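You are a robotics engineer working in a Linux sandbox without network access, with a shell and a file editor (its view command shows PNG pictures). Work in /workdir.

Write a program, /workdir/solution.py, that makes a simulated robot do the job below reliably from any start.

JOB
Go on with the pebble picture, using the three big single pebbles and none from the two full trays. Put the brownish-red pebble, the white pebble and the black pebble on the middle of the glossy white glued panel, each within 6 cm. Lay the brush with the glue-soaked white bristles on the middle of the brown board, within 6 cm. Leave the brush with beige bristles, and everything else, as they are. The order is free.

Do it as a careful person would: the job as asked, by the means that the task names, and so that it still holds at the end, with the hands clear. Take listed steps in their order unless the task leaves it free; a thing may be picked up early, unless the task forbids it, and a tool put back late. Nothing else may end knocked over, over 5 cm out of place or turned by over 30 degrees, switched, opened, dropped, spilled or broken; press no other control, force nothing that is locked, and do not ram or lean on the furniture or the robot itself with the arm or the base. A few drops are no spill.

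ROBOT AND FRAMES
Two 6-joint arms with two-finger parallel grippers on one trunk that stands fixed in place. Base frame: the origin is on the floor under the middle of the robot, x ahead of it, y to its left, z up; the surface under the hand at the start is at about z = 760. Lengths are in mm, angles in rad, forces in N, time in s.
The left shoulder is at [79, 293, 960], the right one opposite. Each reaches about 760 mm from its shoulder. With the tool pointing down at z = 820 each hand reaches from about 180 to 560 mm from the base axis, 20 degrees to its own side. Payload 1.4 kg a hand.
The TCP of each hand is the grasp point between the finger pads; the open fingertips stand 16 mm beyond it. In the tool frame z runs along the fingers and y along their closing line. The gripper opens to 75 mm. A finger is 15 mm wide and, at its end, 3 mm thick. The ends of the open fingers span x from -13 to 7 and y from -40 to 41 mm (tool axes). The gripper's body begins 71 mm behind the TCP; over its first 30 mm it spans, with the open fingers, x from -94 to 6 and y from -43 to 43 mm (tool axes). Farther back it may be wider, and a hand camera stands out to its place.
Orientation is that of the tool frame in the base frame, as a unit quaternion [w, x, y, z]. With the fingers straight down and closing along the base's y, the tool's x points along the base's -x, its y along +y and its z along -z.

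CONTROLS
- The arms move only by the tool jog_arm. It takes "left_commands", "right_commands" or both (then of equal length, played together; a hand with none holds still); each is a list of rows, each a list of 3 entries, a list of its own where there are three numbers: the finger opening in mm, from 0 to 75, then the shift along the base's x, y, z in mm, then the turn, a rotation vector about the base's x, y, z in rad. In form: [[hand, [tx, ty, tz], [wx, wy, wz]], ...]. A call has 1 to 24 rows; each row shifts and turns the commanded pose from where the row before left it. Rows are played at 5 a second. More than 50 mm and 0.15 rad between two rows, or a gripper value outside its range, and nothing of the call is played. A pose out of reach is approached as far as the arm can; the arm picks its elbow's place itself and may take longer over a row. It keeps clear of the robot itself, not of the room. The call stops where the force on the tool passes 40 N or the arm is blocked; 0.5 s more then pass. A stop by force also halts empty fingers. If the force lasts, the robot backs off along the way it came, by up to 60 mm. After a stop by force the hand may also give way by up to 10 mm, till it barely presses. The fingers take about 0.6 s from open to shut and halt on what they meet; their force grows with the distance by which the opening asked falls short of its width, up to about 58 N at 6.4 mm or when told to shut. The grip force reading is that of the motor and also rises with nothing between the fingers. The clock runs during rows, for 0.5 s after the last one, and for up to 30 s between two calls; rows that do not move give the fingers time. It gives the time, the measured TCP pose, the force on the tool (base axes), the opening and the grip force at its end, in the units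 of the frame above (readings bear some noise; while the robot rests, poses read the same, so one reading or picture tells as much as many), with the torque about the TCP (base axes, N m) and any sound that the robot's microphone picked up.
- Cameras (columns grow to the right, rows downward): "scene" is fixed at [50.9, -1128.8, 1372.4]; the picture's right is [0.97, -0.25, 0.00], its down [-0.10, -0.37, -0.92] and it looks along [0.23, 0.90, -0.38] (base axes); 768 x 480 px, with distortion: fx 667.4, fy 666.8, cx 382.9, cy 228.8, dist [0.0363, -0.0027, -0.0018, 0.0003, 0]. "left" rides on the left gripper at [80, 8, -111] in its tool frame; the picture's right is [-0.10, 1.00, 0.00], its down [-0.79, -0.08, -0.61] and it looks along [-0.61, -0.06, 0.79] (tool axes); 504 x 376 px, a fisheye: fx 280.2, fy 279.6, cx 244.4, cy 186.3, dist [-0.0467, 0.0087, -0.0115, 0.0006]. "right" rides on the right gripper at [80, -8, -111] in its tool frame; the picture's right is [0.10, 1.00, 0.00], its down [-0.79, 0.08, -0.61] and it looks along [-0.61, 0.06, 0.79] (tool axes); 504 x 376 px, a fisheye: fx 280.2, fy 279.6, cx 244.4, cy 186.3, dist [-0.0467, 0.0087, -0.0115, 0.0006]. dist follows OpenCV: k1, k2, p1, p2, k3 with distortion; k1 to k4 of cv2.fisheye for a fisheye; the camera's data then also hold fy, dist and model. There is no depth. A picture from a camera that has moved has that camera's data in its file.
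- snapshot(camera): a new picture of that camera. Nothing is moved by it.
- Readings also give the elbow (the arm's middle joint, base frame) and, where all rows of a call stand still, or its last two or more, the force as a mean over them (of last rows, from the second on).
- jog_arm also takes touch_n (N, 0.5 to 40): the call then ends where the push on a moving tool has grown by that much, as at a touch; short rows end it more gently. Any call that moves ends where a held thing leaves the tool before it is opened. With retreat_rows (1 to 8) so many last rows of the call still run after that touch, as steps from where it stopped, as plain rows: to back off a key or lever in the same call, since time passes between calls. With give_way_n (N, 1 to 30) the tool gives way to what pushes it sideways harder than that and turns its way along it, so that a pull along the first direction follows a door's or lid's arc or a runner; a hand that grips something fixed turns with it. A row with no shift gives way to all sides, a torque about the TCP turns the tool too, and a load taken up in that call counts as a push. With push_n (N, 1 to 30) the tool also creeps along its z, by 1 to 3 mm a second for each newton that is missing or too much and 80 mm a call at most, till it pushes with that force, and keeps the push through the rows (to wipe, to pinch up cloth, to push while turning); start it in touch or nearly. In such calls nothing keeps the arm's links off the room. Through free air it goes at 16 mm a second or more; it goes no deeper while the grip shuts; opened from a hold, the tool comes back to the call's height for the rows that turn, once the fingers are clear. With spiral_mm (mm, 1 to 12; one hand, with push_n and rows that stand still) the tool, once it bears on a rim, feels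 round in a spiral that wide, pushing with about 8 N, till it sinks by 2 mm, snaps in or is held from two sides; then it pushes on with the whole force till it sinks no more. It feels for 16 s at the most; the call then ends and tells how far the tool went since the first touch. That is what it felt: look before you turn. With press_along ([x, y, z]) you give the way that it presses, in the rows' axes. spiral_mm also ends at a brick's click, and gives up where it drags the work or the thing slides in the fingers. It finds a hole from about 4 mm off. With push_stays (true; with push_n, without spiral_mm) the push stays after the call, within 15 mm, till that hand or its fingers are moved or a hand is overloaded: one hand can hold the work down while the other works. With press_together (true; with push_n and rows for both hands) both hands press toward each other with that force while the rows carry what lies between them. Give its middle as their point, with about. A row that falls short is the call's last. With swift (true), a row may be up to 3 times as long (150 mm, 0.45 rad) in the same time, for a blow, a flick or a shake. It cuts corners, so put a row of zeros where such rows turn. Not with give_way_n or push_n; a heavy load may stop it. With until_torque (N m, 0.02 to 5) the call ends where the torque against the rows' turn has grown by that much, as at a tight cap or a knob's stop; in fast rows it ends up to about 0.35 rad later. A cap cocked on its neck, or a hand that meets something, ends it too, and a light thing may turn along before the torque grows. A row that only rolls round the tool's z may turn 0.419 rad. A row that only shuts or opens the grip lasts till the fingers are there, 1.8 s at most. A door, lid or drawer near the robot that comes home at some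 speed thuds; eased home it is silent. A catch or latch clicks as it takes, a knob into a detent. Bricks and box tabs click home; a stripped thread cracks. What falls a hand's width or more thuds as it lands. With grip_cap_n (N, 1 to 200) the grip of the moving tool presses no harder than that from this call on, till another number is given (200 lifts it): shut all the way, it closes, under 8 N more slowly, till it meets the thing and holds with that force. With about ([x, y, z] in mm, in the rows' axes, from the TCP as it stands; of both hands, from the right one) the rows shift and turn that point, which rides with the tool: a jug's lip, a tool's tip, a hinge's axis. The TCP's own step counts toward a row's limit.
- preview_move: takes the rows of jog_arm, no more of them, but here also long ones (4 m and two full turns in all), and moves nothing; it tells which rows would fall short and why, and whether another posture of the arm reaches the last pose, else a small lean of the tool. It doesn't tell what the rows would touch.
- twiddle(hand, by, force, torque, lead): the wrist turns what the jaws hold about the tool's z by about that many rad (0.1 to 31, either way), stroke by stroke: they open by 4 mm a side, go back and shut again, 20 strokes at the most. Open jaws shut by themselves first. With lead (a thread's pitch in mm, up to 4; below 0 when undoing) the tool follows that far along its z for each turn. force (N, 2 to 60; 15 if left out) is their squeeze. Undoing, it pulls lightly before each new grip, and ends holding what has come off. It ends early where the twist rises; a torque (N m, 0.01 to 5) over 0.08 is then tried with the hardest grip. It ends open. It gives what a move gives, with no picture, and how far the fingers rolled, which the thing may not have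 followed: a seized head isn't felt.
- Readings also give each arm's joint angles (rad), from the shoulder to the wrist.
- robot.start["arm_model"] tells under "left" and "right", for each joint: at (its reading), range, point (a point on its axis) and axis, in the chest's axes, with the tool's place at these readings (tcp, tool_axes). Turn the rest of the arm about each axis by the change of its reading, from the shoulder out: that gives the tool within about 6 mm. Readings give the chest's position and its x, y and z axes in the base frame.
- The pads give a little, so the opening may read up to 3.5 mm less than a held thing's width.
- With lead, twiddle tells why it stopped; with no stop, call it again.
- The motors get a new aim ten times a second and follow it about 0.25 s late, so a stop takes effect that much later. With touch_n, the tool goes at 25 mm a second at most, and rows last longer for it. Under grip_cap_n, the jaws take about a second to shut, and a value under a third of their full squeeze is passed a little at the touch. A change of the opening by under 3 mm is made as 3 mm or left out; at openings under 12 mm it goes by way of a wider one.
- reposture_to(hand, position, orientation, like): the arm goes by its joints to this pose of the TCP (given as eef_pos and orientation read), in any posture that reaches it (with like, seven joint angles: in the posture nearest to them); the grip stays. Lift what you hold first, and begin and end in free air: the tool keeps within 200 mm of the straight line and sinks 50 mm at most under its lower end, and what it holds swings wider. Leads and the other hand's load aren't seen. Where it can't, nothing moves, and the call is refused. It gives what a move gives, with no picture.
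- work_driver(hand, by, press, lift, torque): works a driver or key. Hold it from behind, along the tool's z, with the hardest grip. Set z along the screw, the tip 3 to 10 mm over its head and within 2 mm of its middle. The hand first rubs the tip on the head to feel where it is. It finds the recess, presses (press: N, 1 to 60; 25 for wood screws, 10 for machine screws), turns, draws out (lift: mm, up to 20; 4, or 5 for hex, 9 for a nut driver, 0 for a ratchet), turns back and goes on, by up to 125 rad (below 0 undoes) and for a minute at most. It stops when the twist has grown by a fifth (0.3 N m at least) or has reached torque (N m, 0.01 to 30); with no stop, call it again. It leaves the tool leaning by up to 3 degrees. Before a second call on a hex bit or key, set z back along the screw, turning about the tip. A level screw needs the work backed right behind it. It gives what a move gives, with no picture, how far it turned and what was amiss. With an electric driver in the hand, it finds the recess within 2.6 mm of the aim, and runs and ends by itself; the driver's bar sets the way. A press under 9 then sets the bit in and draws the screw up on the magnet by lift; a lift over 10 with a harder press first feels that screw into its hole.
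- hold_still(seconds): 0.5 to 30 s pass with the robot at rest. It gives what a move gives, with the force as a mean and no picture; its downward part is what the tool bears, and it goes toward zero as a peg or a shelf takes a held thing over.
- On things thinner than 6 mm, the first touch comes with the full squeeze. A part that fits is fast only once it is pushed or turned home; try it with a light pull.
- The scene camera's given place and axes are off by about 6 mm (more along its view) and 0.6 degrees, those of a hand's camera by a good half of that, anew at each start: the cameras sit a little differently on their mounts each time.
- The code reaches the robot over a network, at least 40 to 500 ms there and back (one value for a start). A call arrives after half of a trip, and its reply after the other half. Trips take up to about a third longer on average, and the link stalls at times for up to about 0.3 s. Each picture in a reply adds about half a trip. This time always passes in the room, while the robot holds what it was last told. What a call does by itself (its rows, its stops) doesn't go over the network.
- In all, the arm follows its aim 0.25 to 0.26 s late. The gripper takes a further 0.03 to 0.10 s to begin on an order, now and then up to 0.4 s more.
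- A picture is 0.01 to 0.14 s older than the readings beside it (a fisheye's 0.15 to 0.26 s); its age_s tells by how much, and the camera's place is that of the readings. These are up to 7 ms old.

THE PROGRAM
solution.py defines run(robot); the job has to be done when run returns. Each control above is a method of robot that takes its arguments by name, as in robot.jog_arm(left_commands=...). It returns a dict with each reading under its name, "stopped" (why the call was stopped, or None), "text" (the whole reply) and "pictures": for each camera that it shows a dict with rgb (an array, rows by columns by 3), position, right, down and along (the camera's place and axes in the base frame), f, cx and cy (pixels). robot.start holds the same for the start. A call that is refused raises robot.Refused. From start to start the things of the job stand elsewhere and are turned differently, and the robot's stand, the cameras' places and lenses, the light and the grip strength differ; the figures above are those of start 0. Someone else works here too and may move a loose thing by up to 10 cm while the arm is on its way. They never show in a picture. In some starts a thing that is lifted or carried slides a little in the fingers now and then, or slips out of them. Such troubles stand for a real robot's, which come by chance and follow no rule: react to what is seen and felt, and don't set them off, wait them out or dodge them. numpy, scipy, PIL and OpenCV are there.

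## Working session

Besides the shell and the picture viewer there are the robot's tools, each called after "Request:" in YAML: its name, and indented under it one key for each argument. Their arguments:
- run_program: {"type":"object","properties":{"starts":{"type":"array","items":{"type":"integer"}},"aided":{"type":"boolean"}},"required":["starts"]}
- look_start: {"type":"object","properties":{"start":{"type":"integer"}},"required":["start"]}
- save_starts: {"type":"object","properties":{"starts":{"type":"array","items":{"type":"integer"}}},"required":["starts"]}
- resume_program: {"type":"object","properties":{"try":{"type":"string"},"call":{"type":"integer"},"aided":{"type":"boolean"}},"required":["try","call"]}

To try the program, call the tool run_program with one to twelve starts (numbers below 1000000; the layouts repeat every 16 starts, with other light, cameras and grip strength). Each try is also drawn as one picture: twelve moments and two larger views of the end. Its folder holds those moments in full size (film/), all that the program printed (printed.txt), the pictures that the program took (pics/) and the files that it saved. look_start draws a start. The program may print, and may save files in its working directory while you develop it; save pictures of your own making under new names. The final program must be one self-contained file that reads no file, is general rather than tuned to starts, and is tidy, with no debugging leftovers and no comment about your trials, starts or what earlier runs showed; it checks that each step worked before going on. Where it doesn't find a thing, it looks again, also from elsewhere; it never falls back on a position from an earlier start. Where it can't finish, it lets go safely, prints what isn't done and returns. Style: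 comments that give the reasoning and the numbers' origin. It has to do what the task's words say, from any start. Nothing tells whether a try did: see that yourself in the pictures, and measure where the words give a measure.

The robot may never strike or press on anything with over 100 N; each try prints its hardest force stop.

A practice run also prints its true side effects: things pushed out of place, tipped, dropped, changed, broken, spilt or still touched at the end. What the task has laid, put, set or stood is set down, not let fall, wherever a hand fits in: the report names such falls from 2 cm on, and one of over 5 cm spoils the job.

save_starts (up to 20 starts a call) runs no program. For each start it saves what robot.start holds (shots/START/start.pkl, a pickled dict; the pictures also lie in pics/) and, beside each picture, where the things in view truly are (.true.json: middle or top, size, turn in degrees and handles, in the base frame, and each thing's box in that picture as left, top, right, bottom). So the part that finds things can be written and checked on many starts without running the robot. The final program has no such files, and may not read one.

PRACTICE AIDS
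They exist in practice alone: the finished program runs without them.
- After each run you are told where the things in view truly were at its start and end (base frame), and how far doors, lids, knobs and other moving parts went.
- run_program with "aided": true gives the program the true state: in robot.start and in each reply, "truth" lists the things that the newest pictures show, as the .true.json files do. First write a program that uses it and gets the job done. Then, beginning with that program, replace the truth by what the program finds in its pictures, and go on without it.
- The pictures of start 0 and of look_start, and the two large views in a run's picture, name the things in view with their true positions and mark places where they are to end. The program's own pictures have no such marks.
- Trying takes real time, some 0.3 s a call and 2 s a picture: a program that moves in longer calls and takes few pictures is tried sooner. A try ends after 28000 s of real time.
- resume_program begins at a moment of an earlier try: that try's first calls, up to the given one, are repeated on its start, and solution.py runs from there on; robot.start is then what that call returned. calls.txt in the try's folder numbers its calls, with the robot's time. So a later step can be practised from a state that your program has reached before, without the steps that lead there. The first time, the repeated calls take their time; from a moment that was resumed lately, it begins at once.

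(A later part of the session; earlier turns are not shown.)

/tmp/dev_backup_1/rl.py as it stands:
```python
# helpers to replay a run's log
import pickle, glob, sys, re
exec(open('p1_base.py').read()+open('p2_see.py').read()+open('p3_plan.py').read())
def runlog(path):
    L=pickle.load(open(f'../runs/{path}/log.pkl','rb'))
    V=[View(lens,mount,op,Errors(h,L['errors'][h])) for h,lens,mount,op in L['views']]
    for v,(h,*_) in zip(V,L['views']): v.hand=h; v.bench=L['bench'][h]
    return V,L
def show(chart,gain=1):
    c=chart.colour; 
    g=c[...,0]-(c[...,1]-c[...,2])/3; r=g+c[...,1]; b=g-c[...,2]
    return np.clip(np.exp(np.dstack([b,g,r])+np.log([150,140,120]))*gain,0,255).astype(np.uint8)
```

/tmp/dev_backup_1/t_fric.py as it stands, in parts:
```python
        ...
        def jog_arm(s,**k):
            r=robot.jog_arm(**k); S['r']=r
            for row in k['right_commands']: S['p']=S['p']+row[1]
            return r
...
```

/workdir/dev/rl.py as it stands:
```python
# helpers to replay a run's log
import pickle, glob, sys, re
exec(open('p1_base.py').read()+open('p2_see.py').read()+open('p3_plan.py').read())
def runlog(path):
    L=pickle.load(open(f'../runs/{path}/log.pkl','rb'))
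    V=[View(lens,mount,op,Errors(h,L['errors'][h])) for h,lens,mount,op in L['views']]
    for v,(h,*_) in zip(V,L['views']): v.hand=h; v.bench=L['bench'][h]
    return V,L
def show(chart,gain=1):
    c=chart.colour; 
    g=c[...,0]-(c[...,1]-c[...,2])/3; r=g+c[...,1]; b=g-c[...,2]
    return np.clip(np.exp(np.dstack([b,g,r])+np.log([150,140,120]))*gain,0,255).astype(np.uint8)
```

Request:
run_program:
  starts: [140,141,142,143,144,146]

```text
start 140: the program ran to its end; ended at 742 s after 416 calls; force stops 1, the hardest at 50 N; side effects: base panel tipped; base panel was pushed out of place; large pebble was dropped, not set down; large chipped pebble was let fall 4 cm into its place; picture: runs/014_start140/film.png
truly, at the start (base frame, mm): large veined round pebble middle [295.0, -35.0, 768.0], turned 72.0 degrees; glued panel top [588.0, -95.0, 768.0], turned 85.0 degrees; large chipped pebble middle [355.0, 6.0, 767.0], turned -36.0 degrees; large veined round pebble middle [244.0, -197.0, 766.0], turned -168.0 degrees; glue brush middle [209.0, 229.0, 764.0], turned -83.0 degrees; brown board top [475.0, 168.0, 768.0], turned 7.0 degrees; painted board middle [476.0, 163.0, 764.0], turned 7.0 degrees; veined round pebble middle [391.0, -340.0, 767.0], turned 66.0 degrees; chipped pebble middle [406.0, -340.0, 768.0], turned 111.0 degrees; large angular pebble middle [429.0, -341.0, 771.0], turned -136.0 degrees; long pebble middle [452.0, -330.0, 767.0], turned 14.0 degrees; round pebble middle [400.0, -356.0, 769.0], turned -29.0 degrees; angular pebble middle [447.0, -350.0, 768.0], turned 112.0 degrees; veined angular pebble middle [418.0, -364.0, 767.0], turned 40.0 degrees; speckled chipped pebble middle [463.0, -343.0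, 768.0], turned 171.0 degrees; speckled round pebble middle [399.0, -373.0, 767.0], turned -142.0 degrees
truly, at the end (base frame, mm): large veined round pebble middle [740.0, 148.0, 768.0], turned -80.0 degrees; glued panel top [681.0, -22.0, 760.0], turned 48.0 degrees; large chipped pebble middle [541.0, -35.0, 768.0], turned 21.0 degrees; large veined round pebble middle [244.0, -197.0, 766.0], turned -168.0 degrees; glue brush middle [476.0, 174.0, 772.0], turned -63.0 degrees; brown board top [475.0, 168.0, 768.0], turned 7.0 degrees; round pebble middle [395.0, -424.0, 770.0], turned 125.0 degrees; speckled round pebble middle [400.0, -405.0, 767.0], turned 147.0 degrees; small veined round pebble middle [399.0, -387.0, 767.0], turned -80.0 degrees; speckled round pebble middle [399.0, -373.0, 767.0], turned -142.0 degrees; speckled round pebble middle [397.0, -446.0, 768.0], turned -159.0 degrees; paint brush middle [385.0, 449.0, 764.0], turned 88.0 degrees; round pebble middle [400.0, -356.0, 769.0], turned -29.0 degrees; speckled round pebble middle [415.0, -394.0, 770.0], turned -163.0 degrees; round pebble middle [415.0, -415.0, 768.0], turned -149.0 degrees; speckled long pebble middle [412.0, -379.0, 766.0], turned 34.0 degrees
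Not done: the brownish-red pebble was not seen on the middle of the glued panel.
Not done: the white pebble was not seen on the middle of the glued panel.
Not done: the black pebble was not seen on the middle of the glued panel.
s:l s:r carryfail:brown m:brown m:brown carryfail:white m:white STOP:stopped in row 1 (right hand): the force on the tool passed its limit  takefail:white peb m:white unseen:glued pan m:white s:l s:r m:white s:l s:r m:white s:l s:r m:black m:black m:black m:black m:black carryfail:glue  m:glue  m:glue  m:brown m:brown m:brown m:brown m:brown m:white m:white m:white m:white m:white m:black m:black m:black m:black m:black m:brown m:brown m:brown m:brown m:brown m:white m:white m:white m:white m:white m:black m:black m:black m:black m:black t=741

start 141: the program ran to its end; ended at 611 s after 443 calls; force stops 0; side effects: none; picture: runs/014_start141/film.png
truly, at the start (base frame, mm): large veined round pebble middle [260.0, 29.0, 768.0], turned -78.0 degrees; glued panel top [539.0, -84.0, 768.0], turned -93.0 degrees; large chipped pebble middle [348.0, -9.0, 767.0], turned -135.0 degrees; large veined round pebble middle [218.0, -88.0, 766.0], turned 63.0 degrees; glue brush middle [274.0, 295.0, 764.0], turned 134.0 degrees; brown board top [610.0, 212.0, 768.0], turned -104.0 degrees; small long pebble middle [400.0, -278.0, 766.0], turned -166.0 degrees; veined round pebble middle [391.0, -290.0, 767.0], turned 66.0 degrees; small veined angular pebble middle [415.0, -280.0, 767.0], turned 22.0 degrees; chipped pebble middle [406.0, -290.0, 768.0], turned 111.0 degrees; large angular pebble middle [429.0, -291.0, 771.0], turned -136.0 degrees; round pebble middle [400.0, -306.0, 769.0], turned -29.0 degrees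; long pebble middle [452.0, -280.0, 767.0], turned 14.0 degrees; glued panel middle [539.0, -81.0, 764.0], turned -93.0 degrees; small veined round pebble middle [390.0, -314.0, 766.0], turned -67.0 degrees; long pebble middle [468.0, -279.0, 766.0], turned -156.0 degrees
truly, at the end (base frame, mm): large veined round pebble middle [575.0, -79.0, 777.0], turned -47.0 degrees; glued panel top [539.0, -84.0, 768.0], turned -94.0 degrees; large chipped pebble middle [546.0, -55.0, 776.0], turned -167.0 degrees; large veined round pebble middle [512.0, -96.0, 774.0], turned 20.0 degrees; glue brush middle [605.0, 215.0, 772.0], turned 171.0 degrees; brown board top [610.0, 212.0, 768.0], turned -104.0 degrees; round pebble middle [395.0, -374.0, 770.0], turned 125.0 degrees; speckled round pebble middle [397.0, -396.0, 768.0], turned -159.0 degrees; large long pebble middle [392.0, -431.0, 768.0], turned 97.0 degrees; large angular pebble middle [407.0, -417.0, 770.0], turned 99.0 degrees; speckled round pebble middle [400.0, -355.0, 767.0], turned 147.0 degrees; large long pebble middle [395.0, -458.0, 768.0], turned -49.0 degrees; long pebble middle [413.0, -383.0, 767.0], turned -131.0 degrees; small veined round pebble middle [399.0, -337.0, 767.0], turned -80.0 degrees; round pebble middle [418.0, -397.0, 768.0], turned -108.0 degrees; round pebble middle [406.0, -449.0, 767.0], turned -37.0 degrees
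s:l s:r carryfail:brown unseen:brownish- m:brown s:l m:brown carryfail:white m:white m:white carryfail:black m:black m:black carryfail:glue  m:glue  m:glue  t=610

start 142: the program ran to its end; ended at 831 s after 663 calls; force stops 0; side effects: none; picture: runs/014_start142/film.png
truly, at the start (base frame, mm): large veined round pebble middle [269.0, -47.0, 768.0], turned 44.0 degrees; glued panel top [487.0, -98.0, 768.0], turned -64.0 degrees; large chipped pebble middle [327.0, 91.0, 767.0], turned -117.0 degrees; large veined round pebble middle [273.0, -224.0, 766.0], turned -144.0 degrees; glue brush middle [226.0, 269.0, 764.0], turned -122.0 degrees; brown board top [505.0, 154.0, 768.0], turned -174.0 degrees; glued panel middle [486.0, -95.0, 764.0], turned -64.0 degrees; small long pebble middle [400.0, -328.0, 766.0], turned -166.0 degrees; veined round pebble middle [391.0, -340.0, 767.0], turned 66.0 degrees; chipped pebble middle [406.0, -340.0, 768.0], turned 111.0 degrees; large angular pebble middle [429.0, -341.0, 771.0], turned -136.0 degrees; long pebble middle [452.0, -330.0, 767.0], turned 14.0 degrees; round pebble middle [400.0, -356.0, 769.0], turned -29.0 degrees; long pebble middle [468.0, -329.0, 766.0], turned -156.0 degrees; small veined round pebble middle [389.0, -364.0, 766.0], turned -67.0 degrees; angular pebble middle [447.0, -350.0, 768.0], turned 112.0 degrees
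truly, at the end (base frame, mm): large veined round pebble middle [465.0, -104.0, 777.0], turned 167.0 degrees; glued panel top [490.0, -95.0, 768.0], turned -64.0 degrees; large chipped pebble middle [500.0, -61.0, 776.0], turned -156.0 degrees; large veined round pebble middle [511.0, -111.0, 774.0], turned -110.0 degrees; glue brush middle [504.0, 158.0, 772.0], turned 133.0 degrees; brown board top [506.0, 161.0, 768.0], turned -174.0 degrees; small chipped pebble middle [390.0, -395.0, 766.0], turned -116.0 degrees; round pebble middle [395.0, -424.0, 770.0], turned 125.0 degrees; small veined round pebble middle [389.0, -364.0, 766.0], turned -67.0 degrees; small veined round pebble middle [399.0, -387.0, 767.0], turned -80.0 degrees; speckled round pebble middle [400.0, -405.0, 767.0], turned 147.0 degrees; speckled round pebble middle [399.0, -373.0, 767.0], turned -142.0 degrees; paint brush middle [385.0, 449.0, 764.0], turned 88.0 degrees; round pebble middle [400.0, -356.0, 769.0], turned -29.0 degrees; speckled round pebble middle [397.0, -446.0, 768.0], turned -159.0 degrees; veined round pebble middle [391.0, -340.0, 767.0], turned 66.0 degrees
s:l s:r carryfail:brown m:brown STOP:stopped in row 4 (right hand): the held thing left the tool; the comma carryfail:brown m:brown STOP:stopped in row 4 (right hand): the held thing left the tool; the comma carryfail:brown m:brown STOP:stopped in row 4 (right hand): the held thing left the tool; the comma carryfail:brown m:brown STOP:stopped in row 1 (right hand): the held thing left the tool; the comma takefail:brownish- m:brown carryfail:white m:white m:white carryfail:black m:black takefail:black peb m:black STOP:stopped in row 1 (right hand): the held thing left the tool; the comma takefail:black peb m:black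 m:black carryfail:glue  m:glue  m:glue  m:brown t=830

start 143: the program ran to its end; ended at 602 s after 483 calls; force stops 1, the hardest at 40 N; side effects: none; picture: runs/014_start143/film.png
truly, at the start (base frame, mm): large veined round pebble middle [395.0, -220.0, 768.0], turned 115.0 degrees; glued panel top [548.0, -125.0, 768.0], turned -13.0 degrees; large chipped pebble middle [375.0, 25.0, 767.0], turned 126.0 degrees; large veined round pebble middle [414.0, -284.0, 766.0], turned 53.0 degrees; glue brush middle [334.0, 189.0, 764.0], turned 40.0 degrees; brown board top [543.0, 112.0, 768.0], turned 73.0 degrees; glued panel middle [545.0, -124.0, 764.0], turned -13.0 degrees; small long pebble middle [450.0, -378.0, 766.0], turned -166.0 degrees; veined round pebble middle [441.0, -390.0, 767.0], turned 66.0 degrees; small veined angular pebble middle [465.0, -380.0, 767.0], turned 22.0 degrees; chipped pebble middle [456.0, -390.0, 768.0], turned 111.0 degrees; large angular pebble middle [479.0, -391.0, 771.0], turned -136.0 degrees; round pebble middle [450.0, -406.0, 769.0], turned -29.0 degrees; long pebble middle [502.0, -380.0, 767.0], turned 14.0 degrees; long pebble middle [518.0, -379.0, 766.0], turned -156.0 degrees; paper sheet middle [600.0, -100.0, 760.0], its own corners [[452.0, 5.0, 760.0], [451.0, -205.0, 760.0], [748.0, -205.0, 761.0], [749.0, 5.0, 760.0]], 100% lying open
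truly, at the end (base frame, mm): large veined round pebble middle [547.0, -79.0, 777.0], turned -163.0 degrees; glued panel top [543.0, -104.0, 768.0], turned 6.0 degrees; large chipped pebble middle [583.0, -114.0, 776.0], turned 47.0 degrees; large veined round pebble middle [522.0, -114.0, 774.0], turned -163.0 degrees; glue brush middle [536.0, 113.0, 772.0], turned -21.0 degrees; brown board top [539.0, 114.0, 768.0], turned 71.0 degrees; paint brush middle [435.0, 399.0, 764.0], turned 88.0 degrees; veined round pebble middle [441.0, -390.0, 767.0], turned 66.0 degrees; round pebble middle [450.0, -406.0, 769.0], turned -29.0 degrees; speckled round pebble middle [449.0, -423.0, 767.0], turned -142.0 degrees; small long pebble middle [450.0, -378.0, 766.0], turned -166.0 degrees; chipped pebble middle [456.0, -390.0, 768.0], turned 111.0 degrees; speckled round pebble middle [450.0, -455.0, 767.0], turned 147.0 degrees; round pebble middle [445.0, -474.0, 770.0], turned 125.0 degrees; small veined angular pebble middle [465.0, -380.0, 767.0], turned 22.0 degrees; veined angular pebble middle [468.0, -414.0, 767.0], turned 40.0 degrees
s:l s:r carryfail:brown m:brown STOP:stopped in row 2 (right hand): the force on the tool passed its limit  takefail:brownish- m:brown m:brown m:brown carryfail:white m:white m:white carryfail:black m:black m:black carryfail:glue  m:glue  m:glue  t=602

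start 144: the program ran to its end; ended at 536 s after 420 calls; force stops 0; side effects: none; picture: runs/014_start144/film.png
truly, at the start (base frame, mm): large veined round pebble middle [320.0, -117.0, 768.0], turned -68.0 degrees; glued panel top [521.0, -152.0, 768.0], turned 137.0 degrees; large chipped pebble middle [227.0, 85.0, 767.0], turned -111.0 degrees; large veined round pebble middle [240.0, -167.0, 766.0], turned 148.0 degrees; glue brush middle [299.0, 225.0, 764.0], turned 142.0 degrees; brown board top [488.0, 144.0, 768.0], turned 8.0 degrees; glued panel middle [523.0, -154.0, 764.0], turned 137.0 degrees; paper sheet middle [550.0, -100.0, 760.0], its own corners [[402.0, 5.0, 760.0], [401.0, -205.0, 761.0], [698.0, -205.0, 761.0], [699.0, 5.0, 760.0]], 100% lying open; veined round pebble middle [391.0, -390.0, 767.0], turned 66.0 degrees; chipped pebble middle [406.0, -390.0, 768.0], turned 111.0 degrees; large angular pebble middle [429.0, -391.0, 771.0], turned -136.0 degrees; round pebble middle [400.0, -406.0, 769.0], turned -29.0 degrees; speckled chipped pebble middle [463.0, -393.0, 768.0], turned 171.0 degrees; angular pebble middle [446.0, -400.0, 768.0], turned 112.0 degrees; long pebble middle [480.0, -388.0, 767.0], turned 101.0 degrees; small veined round pebble middle [389.0, -414.0, 766.0], turned -67.0 degrees
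truly, at the end (base frame, mm): large veined round pebble middle [525.0, -123.0, 777.0], turned -170.0 degrees; glued panel top [518.0, -151.0, 768.0], turned 138.0 degrees; large chipped pebble middle [535.0, -169.0, 776.0], turned -109.0 degrees; large veined round pebble middle [491.0, -160.0, 774.0], turned -176.0 degrees; glue brush middle [497.0, 144.0, 772.0], turned -171.0 degrees; brown board top [488.0, 144.0, 768.0], turned 8.0 degrees; paint brush middle [385.0, 399.0, 764.0], turned 88.0 degrees; veined round pebble middle [391.0, -390.0, 767.0], turned 66.0 degrees; round pebble middle [400.0, -406.0, 769.0], turned -29.0 degrees; speckled round pebble middle [399.0, -423.0, 767.0], turned -142.0 degrees; chipped pebble middle [406.0, -390.0, 768.0], turned 111.0 degrees; small veined round pebble middle [399.0, -437.0, 767.0], turned -80.0 degrees; speckled round pebble middle [400.0, -455.0, 767.0], turned 147.0 degrees; round pebble middle [395.0, -474.0, 770.0], turned 125.0 degrees; speckled long pebble middle [412.0, -429.0, 766.0], turned 34.0 degrees; veined angular pebble middle [418.0, -414.0, 767.0], turned 40.0 degrees
s:l s:r carryfail:brown m:brown m:brown carryfail:white m:white m:white carryfail:black m:black m:black carryfail:glue  m:glue  m:glue  t=536

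start 146: the program ran to its end; ended at 704 s after 468 calls; force stops 0; side effects: none; picture: runs/014_start146/film.png
truly, at the start (base frame, mm): large veined round pebble middle [250.0, -9.0, 768.0], turned -140.0 degrees; glued panel top [482.0, -98.0, 768.0], turned 135.0 degrees; large chipped pebble middle [305.0, 12.0, 767.0], turned -134.0 degrees; large veined round pebble middle [182.0, -146.0, 766.0], turned 53.0 degrees; glue brush middle [241.0, 160.0, 764.0], turned -110.0 degrees; brown board top [559.0, 167.0, 768.0], turned -101.0 degrees; painted board middle [554.0, 168.0, 764.0], turned -101.0 degrees; glued panel middle [484.0, -100.0, 764.0], turned 135.0 degrees; paper sheet middle [550.0, -50.0, 760.0], its own corners [[402.0, 55.0, 760.0], [401.0, -155.0, 760.0], [698.0, -155.0, 761.0], [699.0, 55.0, 760.0]], 100% lying open; bare panel middle [515.0, 400.0, 764.0], turned -88.0 degrees; paint brush middle [385.0, 449.0, 764.0], turned 88.0 degrees; chipped pebble middle [406.0, -340.0, 768.0], turned 111.0 degrees; round pebble middle [400.0, -356.0, 769.0], turned -29.0 degrees; large angular pebble middle [429.0, -341.0, 771.0], turned -136.0 degrees; lid middle [680.0, 360.0, 806.0], turned -90.0 degrees; veined angular pebble middle [418.0, -364.0, 767.0], turned 40.0 degrees
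truly, at the end (base frame, mm): large veined round pebble middle [486.0, -67.0, 776.0], turned -108.0 degrees; glued panel top [486.0, -105.0, 768.0], turned 135.0 degrees; large chipped pebble middle [526.0, -111.0, 776.0], turned -159.0 degrees; large veined round pebble middle [463.0, -116.0, 774.0], turned 20.0 degrees; glue brush middle [556.0, 168.0, 772.0], turned -15.0 degrees; brown board top [559.0, 167.0, 768.0], turned -101.0 degrees; small chipped pebble middle [390.0, -395.0, 766.0], turned -116.0 degrees; round pebble middle [395.0, -424.0, 770.0], turned 125.0 degrees; small veined round pebble middle [399.0, -387.0, 767.0], turned -80.0 degrees; speckled round pebble middle [400.0, -405.0, 767.0], turned 147.0 degrees; speckled round pebble middle [399.0, -373.0, 767.0], turned -142.0 degrees; paint brush middle [385.0, 449.0, 764.0], turned 88.0 degrees; round pebble middle [400.0, -356.0, 769.0], turned -29.0 degrees; speckled round pebble middle [397.0, -446.0, 768.0], turned -159.0 degrees; speckled round pebble middle [415.0, -394.0, 770.0], turned -163.0 degrees; speckled long pebble middle [412.0, -379.0, 766.0], turned 34.0 degrees
s:l s:r carryfail:brown m:brown m:brown carryfail:white m:white m:white takefail:black peb m:black carryfail:black m:black m:black carryfail:glue  m:glue  m:glue  t=703
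```

```bash
cd /workdir/dev && grep -n -B32 -A14 "force on the tool passed" ../runs/014_start140/log.txt | cut -c1-190 | head -70; echo; grep -n -B22 -A12 "force on the tool passed" ../runs/014_start143/log.txt | cut -c1-190 | head -50
```

```text
123- 275.1 #153     r sink dz -3.2 n 13 -> True [351.4 7.5 775.3] (-36 0 0) op 48.2 gf 0 lead [0.5 2.5 -10.7]
124- 282.6 #160     r hover err [0.1 -0.1 -2.4] n 7 -> None [352.6 7.8 776.1] (-36 0 1) op 48.0 gf 0 lead [-2.1 -0.3 -1.0]
125- 285.7 #162     r set_jaws 0 n 2 -> None [351.8 6.8 775.7] (-36 0 0) op 21.4 gf 27 lead [-1.3 0.7 -0.6]
126- 287.8 #163     r move err [-2.2 -3.1 -10.2] n 1 -> True [350.3 4.8 804.3] (-37 0 -1) op 21.4 gf 27 lead [2.0 2.9 10.2]
127- 287.8 #163 DELIVER  white pebble  
128- 295.7 #165 SIMSLIP white pebble 16 25 [540.7 -91.2 828.8] 0.0
129- 295.7 #165 CARRY  white pebble  
130- 298.8 #168 CARRY FAILED
131- 301.4 #169     r relax  n 1 -> None [540.4 -91.5 825.7] (27 26 1) op 0.0 gf 3 lead [0.4 0.1 0.0]
132- 303.6 #171     r set_jaws 34 n 2 -> None [541.2 -90.9 826.1] (27 26 1) op 34.0 gf 0 lead [-0.4 -0.5 -0.4]
133- 305.6 #172     r move err [-2.3 -1.0 -15.6] n 1 -> True [538.9 -91.9 846.4] (27 25 1) op 34.0 gf 0 lead [1.9 0.8 15.6]
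134- 305.6 #172 INSPECT  white pebble
135- 307.8 #174     r set_jaws 75.0 n 2 -> None [539.2 -92.2 846.8] (27 25 1) op 75.0 gf 0 lead [1.6 1.1 15.3]
136- 309.5 #175     r move err [1.1 0.6 -0.1] n 1 -> True [525.6 -100.3 861.1] (30 18 0) op 75.0 gf 0 lead [-1.2 -0.6 0.2]
137- 309.5 #176     look 25
138- 309.5 #176   find white pebble [25] 768.0 (544-90j) => 531.4 -74.2 yaw 171  score 0.75
139- 309.5 #176 MOVE white pebble
140- 309.5 #176 INSPECT  glued panel 
141- 312.4 #177     r move err [2.8 0.9 -9.1] n 1 -> True [503.2 -170.6 895.2] (40 15 0) op 75.0 gf 0 lead [-3.0 -1.0 9.0]
142- 312.4 #178     look 26
143- 312.4 #178   find glued panel [26] 760.0 (583-102j) => 583.2 -102.1 yaw 174  score 0.85
144- 312.4 #178 INSPECT  white pebble 
145- 317.6 #179     r move err [1.6 -1.7 -2.0] n 1 -> True [510.7 -75.9 859.1] (1 16 0) op 75.0 gf 0 lead [-1.7 1.6 2.0]
146- 317.6 #180     look 27
147- 317.6 #180   find white pebble [27] 768.0 (531-74j) => 530.2 -71.3 yaw 168  score 0.86
148- 321.9 #182     r set_jaws 48.0 n 2 -> None [509.7 -75.5 856.2] (0 16 0) op 47.0 gf 0 lead [-0.8 1.2 4.9]
149- 321.9 #183     r can_come_down err [-15.6 -5.3 68.2] n 1 -> True [509.7 -75.5 856.2] (0 16 0) op 47.0 gf 0 lead [-0.8 1.2 4.9]
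150- 321.9 #183 TAKE  white pebble  
151- 324.2 #184     r move err [0.1 -1.5 -0.2] n 1 -> True [525.3 -71.8 819.7] (-11 22 0) op 47.0 gf 0 lead [-0.1 1.5 0.2]
152- 324.2 #185     look 28
153- 324.2 #185   find white pebble [28] 768.0 (530-71j) => 528.5 -70.4 yaw 164 EDGE score 0.85
154- 341.1 #202      TEXT heard: thud
155: 342.3 #202      stop right stopped in row 1 (right hand): the force on the tool passed its limit at 50 N (the readings are from after the stop); the commanded pose is now the measured o
156- 342.3 #202      SOUND thud
157- 342.3 #202     r sink dz 3.6 n 17 -> True [527.3 -67.9 791.6] (-11 23 0) op 47.0 gf 0 lead [0.0 0.0 0.0]
158- 345.8 #203     r relax  n 1 -> None [527.2 -67.7 789.9] (-11 23 1) op 47.0 gf 0 lead [0.0 -0.3 -1.3]
159- 348.0 #205     r set_jaws 61.0 n 2 -> None [527.2 -67.8 789.7] (-11 23 1) op 61.0 gf 0 lead [0.0 -0.2 -1.1]
160- 350.0 #206     r move err [-4.9 -2.6 -16.2] n 1 -> True [522.3 -70.4 809.5] (-11 22 0) op 61.0 gf 0 lead [4.5 2.4 16.2]
161- 350.0 #206 TAKE FAILED
162- 350.0 #206 MOVE white pebble
163- 350.0 #206 INSPECT  glued panel 
164- 352.4 #208     r set_jaws 75.0 n 2 -> None [522.9 -69.8 811.3] (-11 23 0) op 75.0 gf 0 lead [3.9 1.9 14.4]
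165- 355.8 #209     r move err [-3.9 -0.6 -12.9] n 1 -> True [496.7 -172.0 891.5] (39 16 1) op 75.0 gf 0 lead [3.5 0.5 12.9]
166- 355.8 #210     look 29
167- 355.8 #210   find glued panel [29] 760.0 (583-102j) => 484.1 -54.2 yaw 93  score 0.38
168- 361.1 #211     r move err [-1.7 -3.1 -3.1] n 1 -> True [480.2 -68.4 901.3] (-19 17 0) op 75.0 gf 0 lead [1.5 3.0 3.2]
169- 361.1 #212     look 30

70- 141.3 # 69     r move err [-4.0 -2.2 -11.8] n 1 -> True [479.1 -153.5 846.0] (-13 12 0) op 33.9 gf 0 lead [3.8 2.2 12.4]
71- 141.3 # 69 INSPECT  brownish-red pebble
72- 143.5 # 71     r set_jaws 75.0 n 2 -> None [479.2 -153.3 846.3] (-13 12 0) op 74.9 gf 0 lead [3.7 2.0 12.1]
73- 144.9 # 72     r move err [-0.1 -0.7 -5.8] n 1 -> True [473.5 -150.6 860.4] (-10 9 0) op 74.9 gf 0 lead [-0.1 0.6 5.5]
74- 144.9 # 73     look 17
75- 144.9 # 73   find brownish-red pebble [17] 768.0 (485-152j) => 466.8 -169.6 yaw 154 EDGE score 0.86
76- 144.9 # 73 MOVE brownish-red pebble
77- 144.9 # 73 INSPECT  glued panel 
78- 147.6 # 74     r move err [-1.5 -1.9 -10.6] n 1 -> True [460.9 -158.4 907.4] (20 7 0) op 74.9 gf 0 lead [1.2 1.9 10.8]
79- 147.6 # 75     look 18
80- 147.6 # 75   find glued panel [18] 760.0 (545-126j) => 543.3 -123.4 yaw 76  score 0.88
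81- 147.6 # 75 INSPECT  brownish-red pebble 
82- 152.6 # 76     r move err [-0.2 1.4 1.7] n 1 -> True [466.6 -168.2 868.7] (-29 2 1) op 74.9 gf 0 lead [0.1 -1.5 -2.1]
83- 152.6 # 77     look 19
84- 152.6 # 77   find brownish-red pebble [19] 768.0 (467-170j) => 467.1 -170.2 yaw 151  score 0.88
85- 155.3 # 79     r set_jaws 48.0 n 2 -> None [466.2 -168.8 866.5] (-30 1 1) op 46.9 gf 0 lead [0.5 -0.9 0.2]
86- 155.3 # 80     r can_come_down err [-0.9 1.4 80.0] n 1 -> True [466.2 -168.8 866.5] (-30 1 1) op 46.9 gf 0 lead [0.5 -0.9 0.2]
87- 155.3 # 80 TAKE  brownish-red pebble  
88- 156.9 # 81     r move err [0.3 1.8 3.5] n 1 -> True [467.3 -168.4 822.0] (-29 0 0) op 46.9 gf 0 lead [-0.2 -1.8 -3.6]
89- 156.9 # 82     look 20
90- 156.9 # 82   find brownish-red pebble [20] 768.0 (467-170j) => 466.5 -170.3 yaw 154  score 0.86
91- 168.9 # 97     r sink dz -5.2 n 15 -> True [466.9 -170.1 781.3] (-29 0 0) op 46.9 gf 0 lead [-1.7 -0.7 -13.3]
92: 169.8 # 98      stop right stopped in row 2 (right hand): the force on the tool passed its limit at 40 N (the readings are from after the stop); the commanded pose is now the measured on
93- 171.3 #100     r hover err [1.1 0.1 -5.1] n 3 -> None [467.6 -170.2 781.4] (-29 0 1) op 46.9 gf 0 lead [-0.2 0.5 1.2]
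94- 174.7 #102     r set_jaws 0 n 2 -> None [469.1 -167.9 781.6] (-29 0 2) op 0.0 gf 23 lead [-1.7 -1.9 0.9]
95- 177.1 #103     r relax  n 1 -> None [468.8 -166.4 781.8] (-29 0 2) op 0.0 gf 22 lead [0.3 -1.5 -3.2]
96- 179.3 #105     r set_jaws 34 n 2 -> None [469.7 -166.4 783.7] (-29 0 2) op 33.9 gf 0 lead [-0.6 -1.5 -5.1]
97- 181.1 #106     r move err [-6.1 -3.5 -17.3] n 1 -> True [463.7 -169.8 802.4] (-29 -1 0) op 33.9 gf 0 lead [5.8 3.4 18.0]
98- 181.1 #106 TAKE FAILED
99- 181.1 #106 MOVE brownish-red pebble
100- 181.1 #106 INSPECT  glued panel 
101- 183.6 #108     r set_jaws 75.0 n 2 -> None [465.7 -169.2 805.1] (-29 0 0) op 74.9 gf 0 lead [3.8 2.8 15.1]
102- 186.8 #109     r move err [-3.0 -5.1 -14.9] n 1 -> True [457.7 -158.5 903.1] (19 8 0) op 74.9 gf 0 lead [2.6 5.0 15.0]
103- 186.8 #110     look 21
104- 186.8 #110   find glued panel [21] 760.0 (543-123j) => 538.7 -103.4 yaw 96  score 0.80
```

View /workdir/runs/014_start140/film.png

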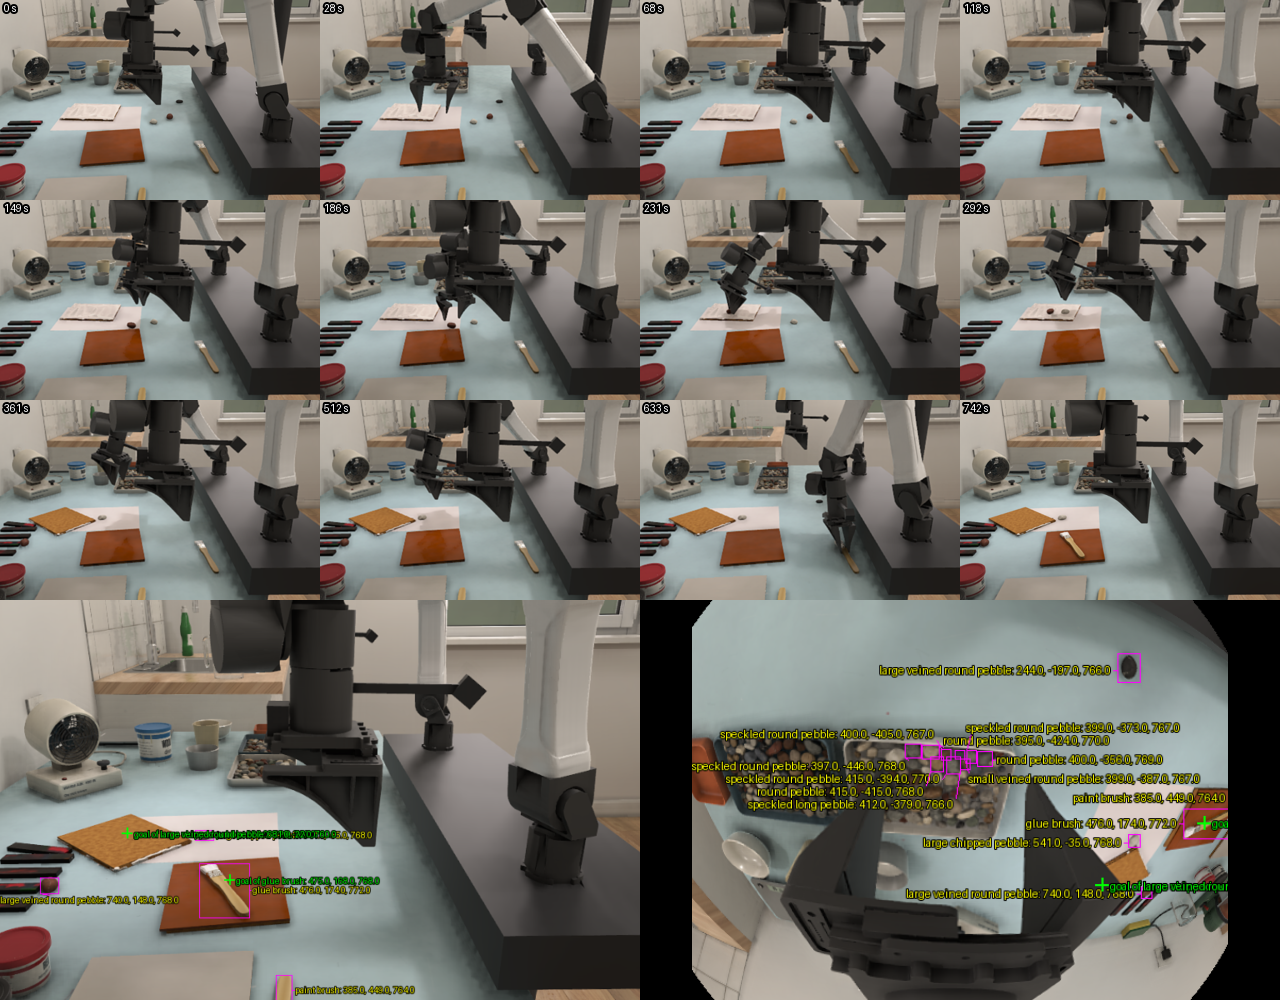

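```bash
cd /workdir/dev && grep -E "SIMSLIP|TAKE|sink|hover|set_jaws 0|stop|set_down|find (brownish|black|white)|SOUND" ../runs/014_start142/log.txt | cut -c1-165 | sed -n 7,95p | grep -v "sink dz [0-9.]* n . -> False"
```

```text
 103.2 # 34   find brownish-red pebble [15] 760.0 (274-47j) => 271.1 -48.1 yaw 47  score 0.95
 106.1 # 37 TAKE  brownish-red pebble  
 107.9 # 39   find brownish-red pebble [16] 760.0 (271-48j) => 270.9 -49.5 yaw 47  score 0.95
 118.1 # 51     r sink dz -1.0 n 12 -> True [270.8 -50.4 777.5] (47 0 0) op 47.2 gf 0 lead [2.2 0.3 -10.5]
 124.1 # 58     r hover err [0.1 0.4 1.7] n 7 -> None [271.1 -49.1 780.2] (47 0 0) op 47.2 gf 0 lead [-0.4 -1.4 -1.0]
 126.8 # 60     r set_jaws 0 n 2 -> None [270.6 -49.8 779.8] (47 0 0) op 22.2 gf 28 lead [0.1 -0.8 -0.6]
 134.3 # 63 SIMSLIP brownish-red pebble 9 14 [444.0 -67.5 825.6] 0.0
 146.6 # 74   find brownish-red pebble [17] 768.0 (446-66j) => None
 150.4 # 76   find brownish-red pebble [18] 768.0 (446-66j) => 466.3 27.9 yaw 110  score 0.79
 150.4 # 76   find brownish-red pebble [18] 760.0 (466+28j) => 467.0 36.5 yaw 110  score 0.80
 158.8 # 80   find brownish-red pebble [20] 760.0 (467+37j) => 465.6 38.0 yaw 171  score 0.79
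 161.7 # 83 TAKE  brownish-red pebble  
 163.6 # 85   find brownish-red pebble [21] 760.0 (466+38j) => 466.6 34.9 yaw 77  score 0.84
 174.2 # 97     r sink dz -5.3 n 12 -> True [466.7 30.7 774.7] (76 28 -1) op 46.8 gf 0 lead [-3.4 -3.1 -7.4]
 178.4 #102     r hover err [-0.6 0.1 -3.7] n 5 -> None [464.5 29.2 776.3] (76 28 0) op 46.8 gf 0 lead [-0.2 -0.9 -0.9]
 180.9 #104     r set_jaws 0 n 2 -> None [464.1 29.1 775.6] (76 28 0) op 28.1 gf 27 lead [0.2 -0.8 -0.2]
 183.5 #105      stop right stopped in row 4 (right hand): the held thing left the tool; the commanded pose is now the measured one
 195.7 #116   find brownish-red pebble [22] 760.0 (462+31j) => 466.8 40.0 yaw 36  score 0.81
 203.9 #120   find brownish-red pebble [24] 760.0 (467+40j) => 466.2 39.8 yaw 20  score 0.80
 206.9 #123 TAKE  brownish-red pebble  
 209.0 #125   find brownish-red pebble [25] 760.0 (466+40j) => 467.7 36.8 yaw 73  score 0.84
 219.9 #138     r sink dz -5.9 n 13 -> True [466.9 31.1 774.0] (80 28 0) op 46.8 gf 0 lead [3.0 0.3 -9.9]
 225.8 #145     r hover err [-0.7 -0.4 -4.4] n 7 -> None [466.0 30.4 775.5] (80 28 0) op 46.8 gf 0 lead [0.9 -2.3 -1.1]
 228.4 #147     r set_jaws 0 n 2 -> None [466.2 30.4 775.3] (80 28 0) op 28.1 gf 28 lead [0.7 -2.3 -0.9]
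 230.1 #148      stop right stopped in row 4 (right hand): the held thing left the tool; the commanded pose is now the measured one
 242.9 #159   find brownish-red pebble [26] 760.0 (462+30j) => 469.3 41.7 yaw 47  score 0.82
 251.1 #163   find brownish-red pebble [28] 760.0 (469+42j) => 468.3 41.5 yaw 50  score 0.82
 253.8 #166 TAKE  brownish-red pebble  
 255.8 #168   find brownish-red pebble [29] 760.0 (468+42j) => 471.4 38.4 yaw 77  score 0.85
 268.7 #183     r sink dz -5.8 n 15 -> True [471.1 34.1 774.1] (87 29 -1) op 49.5 gf 0 lead [-4.0 -5.4 -16.1]
 276.3 #192     r hover err [-0.5 -0.8 -2.9] n 9 -> None [470.5 31.6 777.0] (86 28 0) op 49.5 gf 0 lead [-0.7 -1.6 -1.1]
 278.8 #194     r set_jaws 0 n 2 -> None [470.0 30.9 775.9] (86 28 0) op 27.7 gf 27 lead [-0.2 -0.9 0.0]
 280.6 #195      stop right stopped in row 4 (right hand): the held thing left the tool; the commanded pose is now the measured one
 292.9 #206   find brownish-red pebble [30] 760.0 (465+31j) => 471.9 42.4 yaw 50  score 0.82
 301.1 #210   find brownish-red pebble [32] 760.0 (472+42j) => 470.9 42.7 yaw 53  score 0.82
 303.8 #213 TAKE  brownish-red pebble  
 306.0 #215   find brownish-red pebble [33] 760.0 (471+43j) => 474.0 38.7 yaw 73  score 0.85
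 318.7 #230     r sink dz -5.8 n 15 -> True [473.7 32.7 774.1] (90 28 0) op 46.8 gf 0 lead [-0.6 -0.8 -15.9]
 323.8 #236     r hover err [-1.0 -1.0 -2.4] n 6 -> None [473.0 31.6 777.5] (90 27 0) op 46.8 gf 0 lead [0.9 0.5 -1.2]
 326.7 #237      stop right stopped in row 1 (right hand): the held thing left the tool; the commanded pose is now the measured one
 327.5 #238     r set_jaws 0 n 2 -> None [477.2 33.5 784.7] (90 28 0) op 0.0 gf 44 lead [-0.1 0.0 0.0]
 333.7 #242 TAKE FAILED
 344.7 #248   find white pebble [35] 760.0 (326+92j) => 328.3 89.6 yaw 64  score 0.87
 348.1 #251 TAKE  white pebble  
 349.8 #253   find white pebble [36] 760.0 (328+90j) => 328.8 87.9 yaw 64  score 0.86
 360.9 #266     r sink dz -3.7 n 13 -> True [327.7 85.8 775.6] (65 7 0) op 46.8 gf 0 lead [2.6 3.0 -11.6]
 365.2 #271     r hover err [1.5 1.7 -0.9] n 5 -> None [329.6 88.2 778.4] (65 8 0) op 46.8 gf 0 lead [-1.2 -1.4 -0.8]
 367.9 #273     r set_jaws 0 n 2 -> None [329.2 88.0 778.3] (65 8 0) op 21.1 gf 28 lead [-0.8 -1.2 -0.7]
 375.7 #276 SIMSLIP white pebble 7 14 [423.1 -12.0 818.8] 0.0
 387.7 #287   find white pebble [37] 760.0 (424-11j) => 389.8 16.7 yaw 50 EDGE score 0.78
 394.4 #291   find white pebble [39] 760.0 (390+17j) => 389.0 17.1 yaw 46 EDGE score 0.81
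 397.3 #294 TAKE  white pebble  
 399.1 #296   find white pebble [40] 760.0 (389+17j) => 389.4 17.1 yaw 46 EDGE score 0.83
 412.0 #311     r sink dz -5.1 n 15 -> True [388.3 16.4 774.2] (47 8 0) op 49.5 gf 0 lead [-3.1 -4.9 -18.1]
 425.3 #327     r hover err [-2.7 -2.8 -1.4] n 16 -> None [385.5 13.2 777.9] (47 7 0) op 49.5 gf 0 lead [0.1 -1.4 -1.3]
 428.1 #329     r set_jaws 0 n 2 -> None [385.4 13.4 777.8] (47 7 0) op 21.4 gf 26 lead [0.3 -1.7 -1.2]
 442.4 #343     r set_down dz -3.0 n 12 -> None [488.2 -71.1 784.8] (28 18 0) op 21.4 gf 27 lead [-2.4 -4.0 -11.2]
 452.6 #351   find white pebble [41] 768.0 (490-70j) => 495.0 -66.2 yaw 28 EDGE score 0.88
 459.6 #355   find black pebble [43] 760.0 (275-224j) => 272.4 -225.5 yaw 34  score 0.94
 462.3 #358 TAKE  black pebble  
 463.9 #360   find black pebble [44] 760.0 (272-226j) => 271.1 -224.8 yaw 34  score 0.93
 474.0 #372     r sink dz 0.7 n 12 -> True [271.1 -224.3 779.2] (34 1 0) op 47.2 gf 0 lead [-3.0 -3.1 -14.1]
 485.0 #385     r hover err [-3.4 -1.7 4.8] n 13 -> None [267.7 -226.4 783.3] (34 0 0) op 47.2 gf 0 lead [0.4 -1.5 -1.7]
 487.6 #387     r set_jaws 0 n 2 -> None [267.7 -226.3 783.3] (35 0 0) op 21.1 gf 28 lead [0.4 -1.6 -1.7]
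 494.6 #390 SIMSLIP black pebble 8 16 [413.1 -158.4 823.2] 0.0
 506.6 #401   find black pebble [45] 768.0 (414-158j) => 410.2 -185.4 yaw 55  score 0.89
 506.6 #401   find black pebble [45] 760.0 (410-185j) => 413.1 -184.6 yaw 55  score 0.89
 511.9 #405   find black pebble [47] 760.0 (413-185j) => 413.4 -186.4 yaw 51  score 0.86
 514.9 #408 TAKE  black pebble  
 517.1 #410   find black pebble [48] 760.0 (413-186j) => 419.2 -179.8 yaw 31  score 0.51
 523.5 #414 TAKE FAILED
 531.7 #420   find black pebble [50] 760.0 (413-186j) => 413.7 -186.5 yaw 51  score 0.88
 535.2 #423 TAKE  black pebble  
 537.3 #425   find black pebble [51] 760.0 (414-186j) => 413.2 -184.9 yaw 48  score 0.75
 548.2 #438     r sink dz -3.2 n 13 -> True [410.7 -185.4 778.5] (40 8 -6) op 46.8 gf 0 lead [-0.7 1.8 -10.2]
 550.8 #441     r hover err [-0.4 0.1 -0.7] n 3 -> None [410.2 -185.0 781.0] (40 8 -6) op 46.8 gf 0 lead [1.3 2.8 -1.1]
 554.1 #443      stop right stopped in row 1 (right hand): the held thing left the tool; the commanded pose is now the measured one
 554.1 #443     r set_jaws 0 n 2 -> None [417.1 -181.5 784.8] (40 9 -7) op 0.0 gf 44 lead [0.0 0.0 0.0]
 560.1 #447 TAKE FAILED
 567.7 #453   find black pebble [53] 760.0 (413-185j) => 411.1 -194.5 yaw 48  score 0.85
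 570.4 #456 TAKE  black pebble  
 572.8 #458   find black pebble [54] 760.0 (411-195j) => 409.7 -195.0 yaw 51  score 0.87
 584.5 #472     r sink dz -4.1 n 14 -> True [412.7 -193.8 775.2] (24 -16 0) op 47.6 gf 0 lead [1.6 -1.5 -13.2]
 587.2 #475     r hover err [-0.3 1.1 -0.8] n 3 -> None [412.9 -192.4 778.4] (24 -17 0) op 47.6 gf 0 lead [1.4 -0.4 -2.0]
 589.8 #477     r set_jaws 0 n 2 -> None [414.6 -192.3 777.9] (24 -16 0) op 21.4 gf 28 lead [-0.3 -0.5 -1.5]
 604.1 #490     r set_down dz 2.5 n 11 -> None [509.6 -114.1 790.3] (53 18 -1) op 21.4 gf 28 lead [-2.5 -0.4 -11.3]
 613.8 #498   find black pebble [55] 768.0 (511-112j) => 510.7 -116.9 yaw 65  score 0.93
```

```bash
cd /workdir/dev && export OMP_NUM_THREADS=1 && python - <<'E'
exec(open('rl.py').read())
V,L=runlog('014_start142')
ims=[V[i].rgb[...,::-1] for i in (20,21,47,51)]
cv2.imwrite('/tmp/a.png',np.vstack([np.hstack(ims[:2]),np.hstack(ims[2:])]))
E
grep -E "SIMSLIP|TAKE|sink|hover|set_jaws 0|stop|set_down|find (brownish)|SOUND" ../runs/014_start142/log.txt | cut -c1-165 | tail -11
```

```text
 720.3 #579     l set_down dz 1.0 n 11 -> None [501.4 160.8 786.9] (-48 9 0) op 13.3 gf 27 lead [-1.1 1.6 -8.4]
 755.2 #602   find brownish-red pebble [70] 760.0 (474+39j) => 475.1 46.1 yaw 47 EDGE score 0.83
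 757.9 #605 TAKE  brownish-red pebble  
 759.6 #607   find brownish-red pebble [71] 760.0 (475+46j) => 474.1 45.5 yaw 50 EDGE score 0.84
 769.0 #618     r sink dz -0.9 n 11 -> True [471.2 40.3 779.0] (59 28 -1) op 47.2 gf 0 lead [2.2 0.9 -10.0]
 774.0 #624     r hover err [-1.0 -1.1 -0.2] n 6 -> None [470.0 39.2 779.8] (59 28 0) op 47.2 gf 0 lead [0.6 -0.0 -0.9]
 776.6 #626     r set_jaws 0 n 2 -> None [470.1 40.1 780.4] (59 28 0) op 21.4 gf 28 lead [0.5 -0.9 -1.6]
 789.7 #638     r sink dz 5.8 n 10 -> True [461.0 -106.5 793.1] (25 10 0) op 21.1 gf 26 lead [-0.3 -3.8 -13.5]
 789.7 #638     r set_down dz 5.8 n 10 -> None [461.0 -106.5 793.1] (25 10 0) op 21.1 gf 26 lead [-0.3 -3.8 -13.5]
 800.0 #646   find brownish-red pebble [72] 768.0 (462-106j) => 464.2 -104.8 yaw 3  score 0.96
 821.5 #657   find brownish-red pebble [76] 768.0 (464-105j) => 463.6 -104.5 yaw 171  score 0.94
```

View /tmp/a.png

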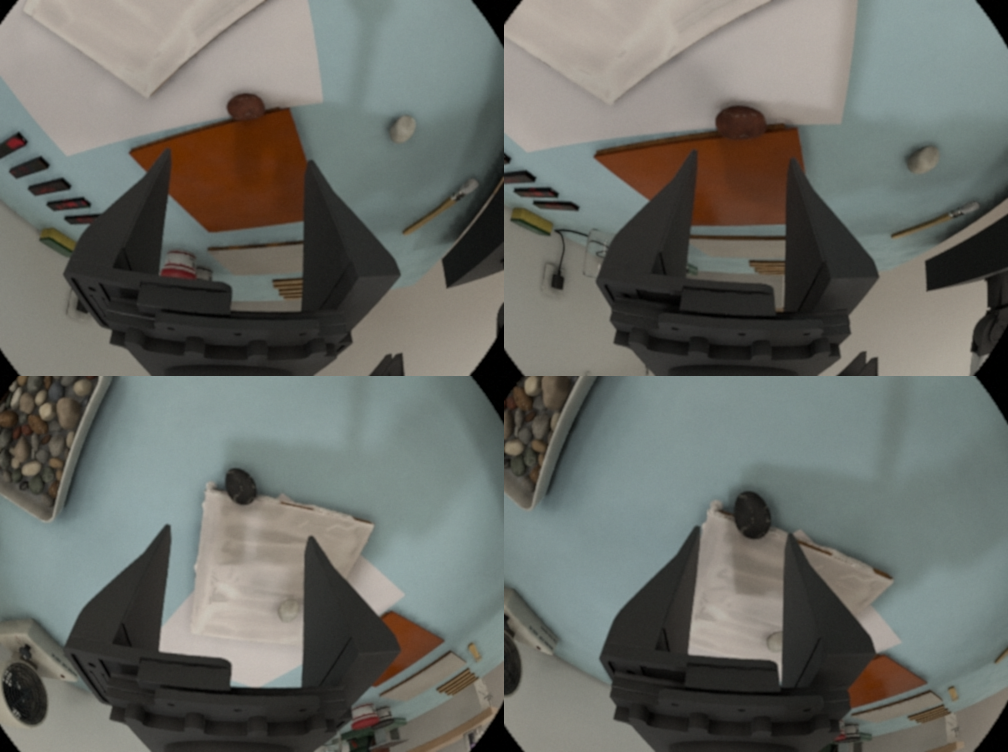

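```bash
cd /workdir && cat > solution.py <<'E'
import numpy as np, cv2
def run(robot):
    ims=[]
    for i in range(16):
        r=robot.jog_arm(right_commands=[[48,[0,0,-2.5],[0,0,0]]])
        p=robot.snapshot(camera='right')['pictures']['right']; ims.append(p['rgb'][...,2::-1])
        t={x['name']:x for x in r.get('truth',[])} if 0 else None
        print(i,np.round(r['right_eef_pos'],1),np.round(r['right_force'],1),r['stopped'])
        if r['stopped']: break
    import pickle; pickle.dump(ims,open('ims.pkl','wb'))
E
sed -n 184,204p runs/014_start140/calls.txt | tr '\n' ';'
```

```text
184 324.2 s jog_arm;185 324.5 s snapshot;186 325.9 s jog_arm;187 326.9 s jog_arm;188 327.9 s jog_arm;189 329.0 s jog_arm;190 330.0 s jog_arm;191 331.0 s jog_arm;192 332.0 s jog_arm;193 333.0 s jog_arm;194 334.1 s jog_arm;195 335.1 s jog_arm;196 336.1 s jog_arm;197 337.0 s jog_arm;198 338.1 s jog_arm;199 339.0 s jog_arm;200 340.0 s jog_arm;201 341.1 s jog_arm;202 342.3 s jog_arm;203 345.8 s jog_arm;204 347.0 s jog_arm;
```

Request:
resume_program:
  try: "014_start140"
  call: 193

```text
start 140: the program ran to its end; ended at 349 s after 22 calls; force stops 1, the hardest at 48 N; side effects: base panel tipped; base panel was pushed out of place; large pebble was dropped, not set down; large pebble was dropped, not set down; base panel was dropped, not set down; large veined round pebble was let fall 14 cm into its place; picture: runs/015_start140/film.png
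truly, at the start (base frame, mm): large veined round pebble middle [295.0, -35.0, 768.0], turned 72.0 degrees; glued panel top [588.0, -95.0, 768.0], turned 85.0 degrees; large chipped pebble middle [355.0, 6.0, 767.0], turned -36.0 degrees; large veined round pebble middle [244.0, -197.0, 766.0], turned -168.0 degrees; glue brush middle [209.0, 229.0, 764.0], turned -83.0 degrees; brown board top [475.0, 168.0, 768.0], turned 7.0 degrees; painted board middle [476.0, 163.0, 764.0], turned 7.0 degrees; veined round pebble middle [391.0, -340.0, 767.0], turned 66.0 degrees; chipped pebble middle [406.0, -340.0, 768.0], turned 111.0 degrees; large angular pebble middle [429.0, -341.0, 771.0], turned -136.0 degrees; long pebble middle [452.0, -330.0, 767.0], turned 14.0 degrees; round pebble middle [400.0, -356.0, 769.0], turned -29.0 degrees; angular pebble middle [447.0, -350.0, 768.0], turned 112.0 degrees; veined angular pebble middle [418.0, -364.0, 767.0], turned 40.0 degrees; speckled chipped pebble middle [463.0, -343.0, 768.0], turned 171.0 degrees; speckled round pebble middle [399.0, -373.0, 767.0], turned -142.0 degrees
truly, at the end (base frame, mm): large veined round pebble middle [683.0, -9.0, 769.0], turned -43.0 degrees; glued panel top [757.0, -111.0, 764.0], turned 52.0 degrees; large chipped pebble middle [558.0, 29.0, 767.0], turned 20.0 degrees; large veined round pebble middle [244.0, -197.0, 766.0], turned -168.0 degrees; glue brush middle [209.0, 229.0, 764.0], turned -83.0 degrees; brown board top [475.0, 168.0, 768.0], turned 7.0 degrees; paper sheet middle [551.0, -50.0, 760.0], its own corners [[402.0, 54.0, 760.0], [403.0, -156.0, 761.0], [700.0, -154.0, 760.0], [699.0, 56.0, 760.0]], 100% lying open; glued panel middle [755.0, -114.0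, 768.0], turned 52.0 degrees; painted board middle [476.0, 163.0, 764.0], turned 7.0 degrees; paint brush middle [385.0, 449.0, 764.0], turned 88.0 degrees; red-tipped slat middle [800.0, 1.0, 764.0], turned -89.0 degrees; veined chipped pebble middle [513.0, -356.0, 768.0], turned -166.0 degrees; blue-dabbed slat middle [800.0, 50.0, 764.0], turned -90.0 degrees; large angular pebble middle [429.0, -341.0, 771.0], turned -136.0 degrees; angular pebble middle [480.0, -357.0, 768.0], turned -86.0 degrees; large long pebble middle [498.0, -366.0, 768.0], turned 128.0 degrees
0 [523.7 -69.6 789.6] [ 0.3 -0.2  0.5] None
1 [523.8 -69.5 787.8] [-1.1 -0.3  1.7] None
2 [525.1 -69.3 786.8] [0.  0.8 2. ] None
3 [529.1 -67.9 788.7] [-0.4 -0.3  2. ] None
4 [527.7 -68.9 784.5] [-1.6 -1.1  3.2] None
5 [527.8 -68.9 784.5] [-0.1  0.5  4.5] None
6 [527.9 -68.9 784.2] [-0.1  0.4  4.5] None
7 [530.6 -66.4 784.3] [-6.5 -3.9  5.2] None
8 [531.3 -67.  784.1] [-3.2 -2.4  6.3] None
9 [531.4 -67.1 784. ] [-1.9  0.   5.9] None
10 [532.8 -67.4 787.7] [-0.7  0.4  0.8] stopped in row 1 (right hand): the force on the tool passed its limit at 48 N (the readings are from after the stop); the commanded pose is now the measured one
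```

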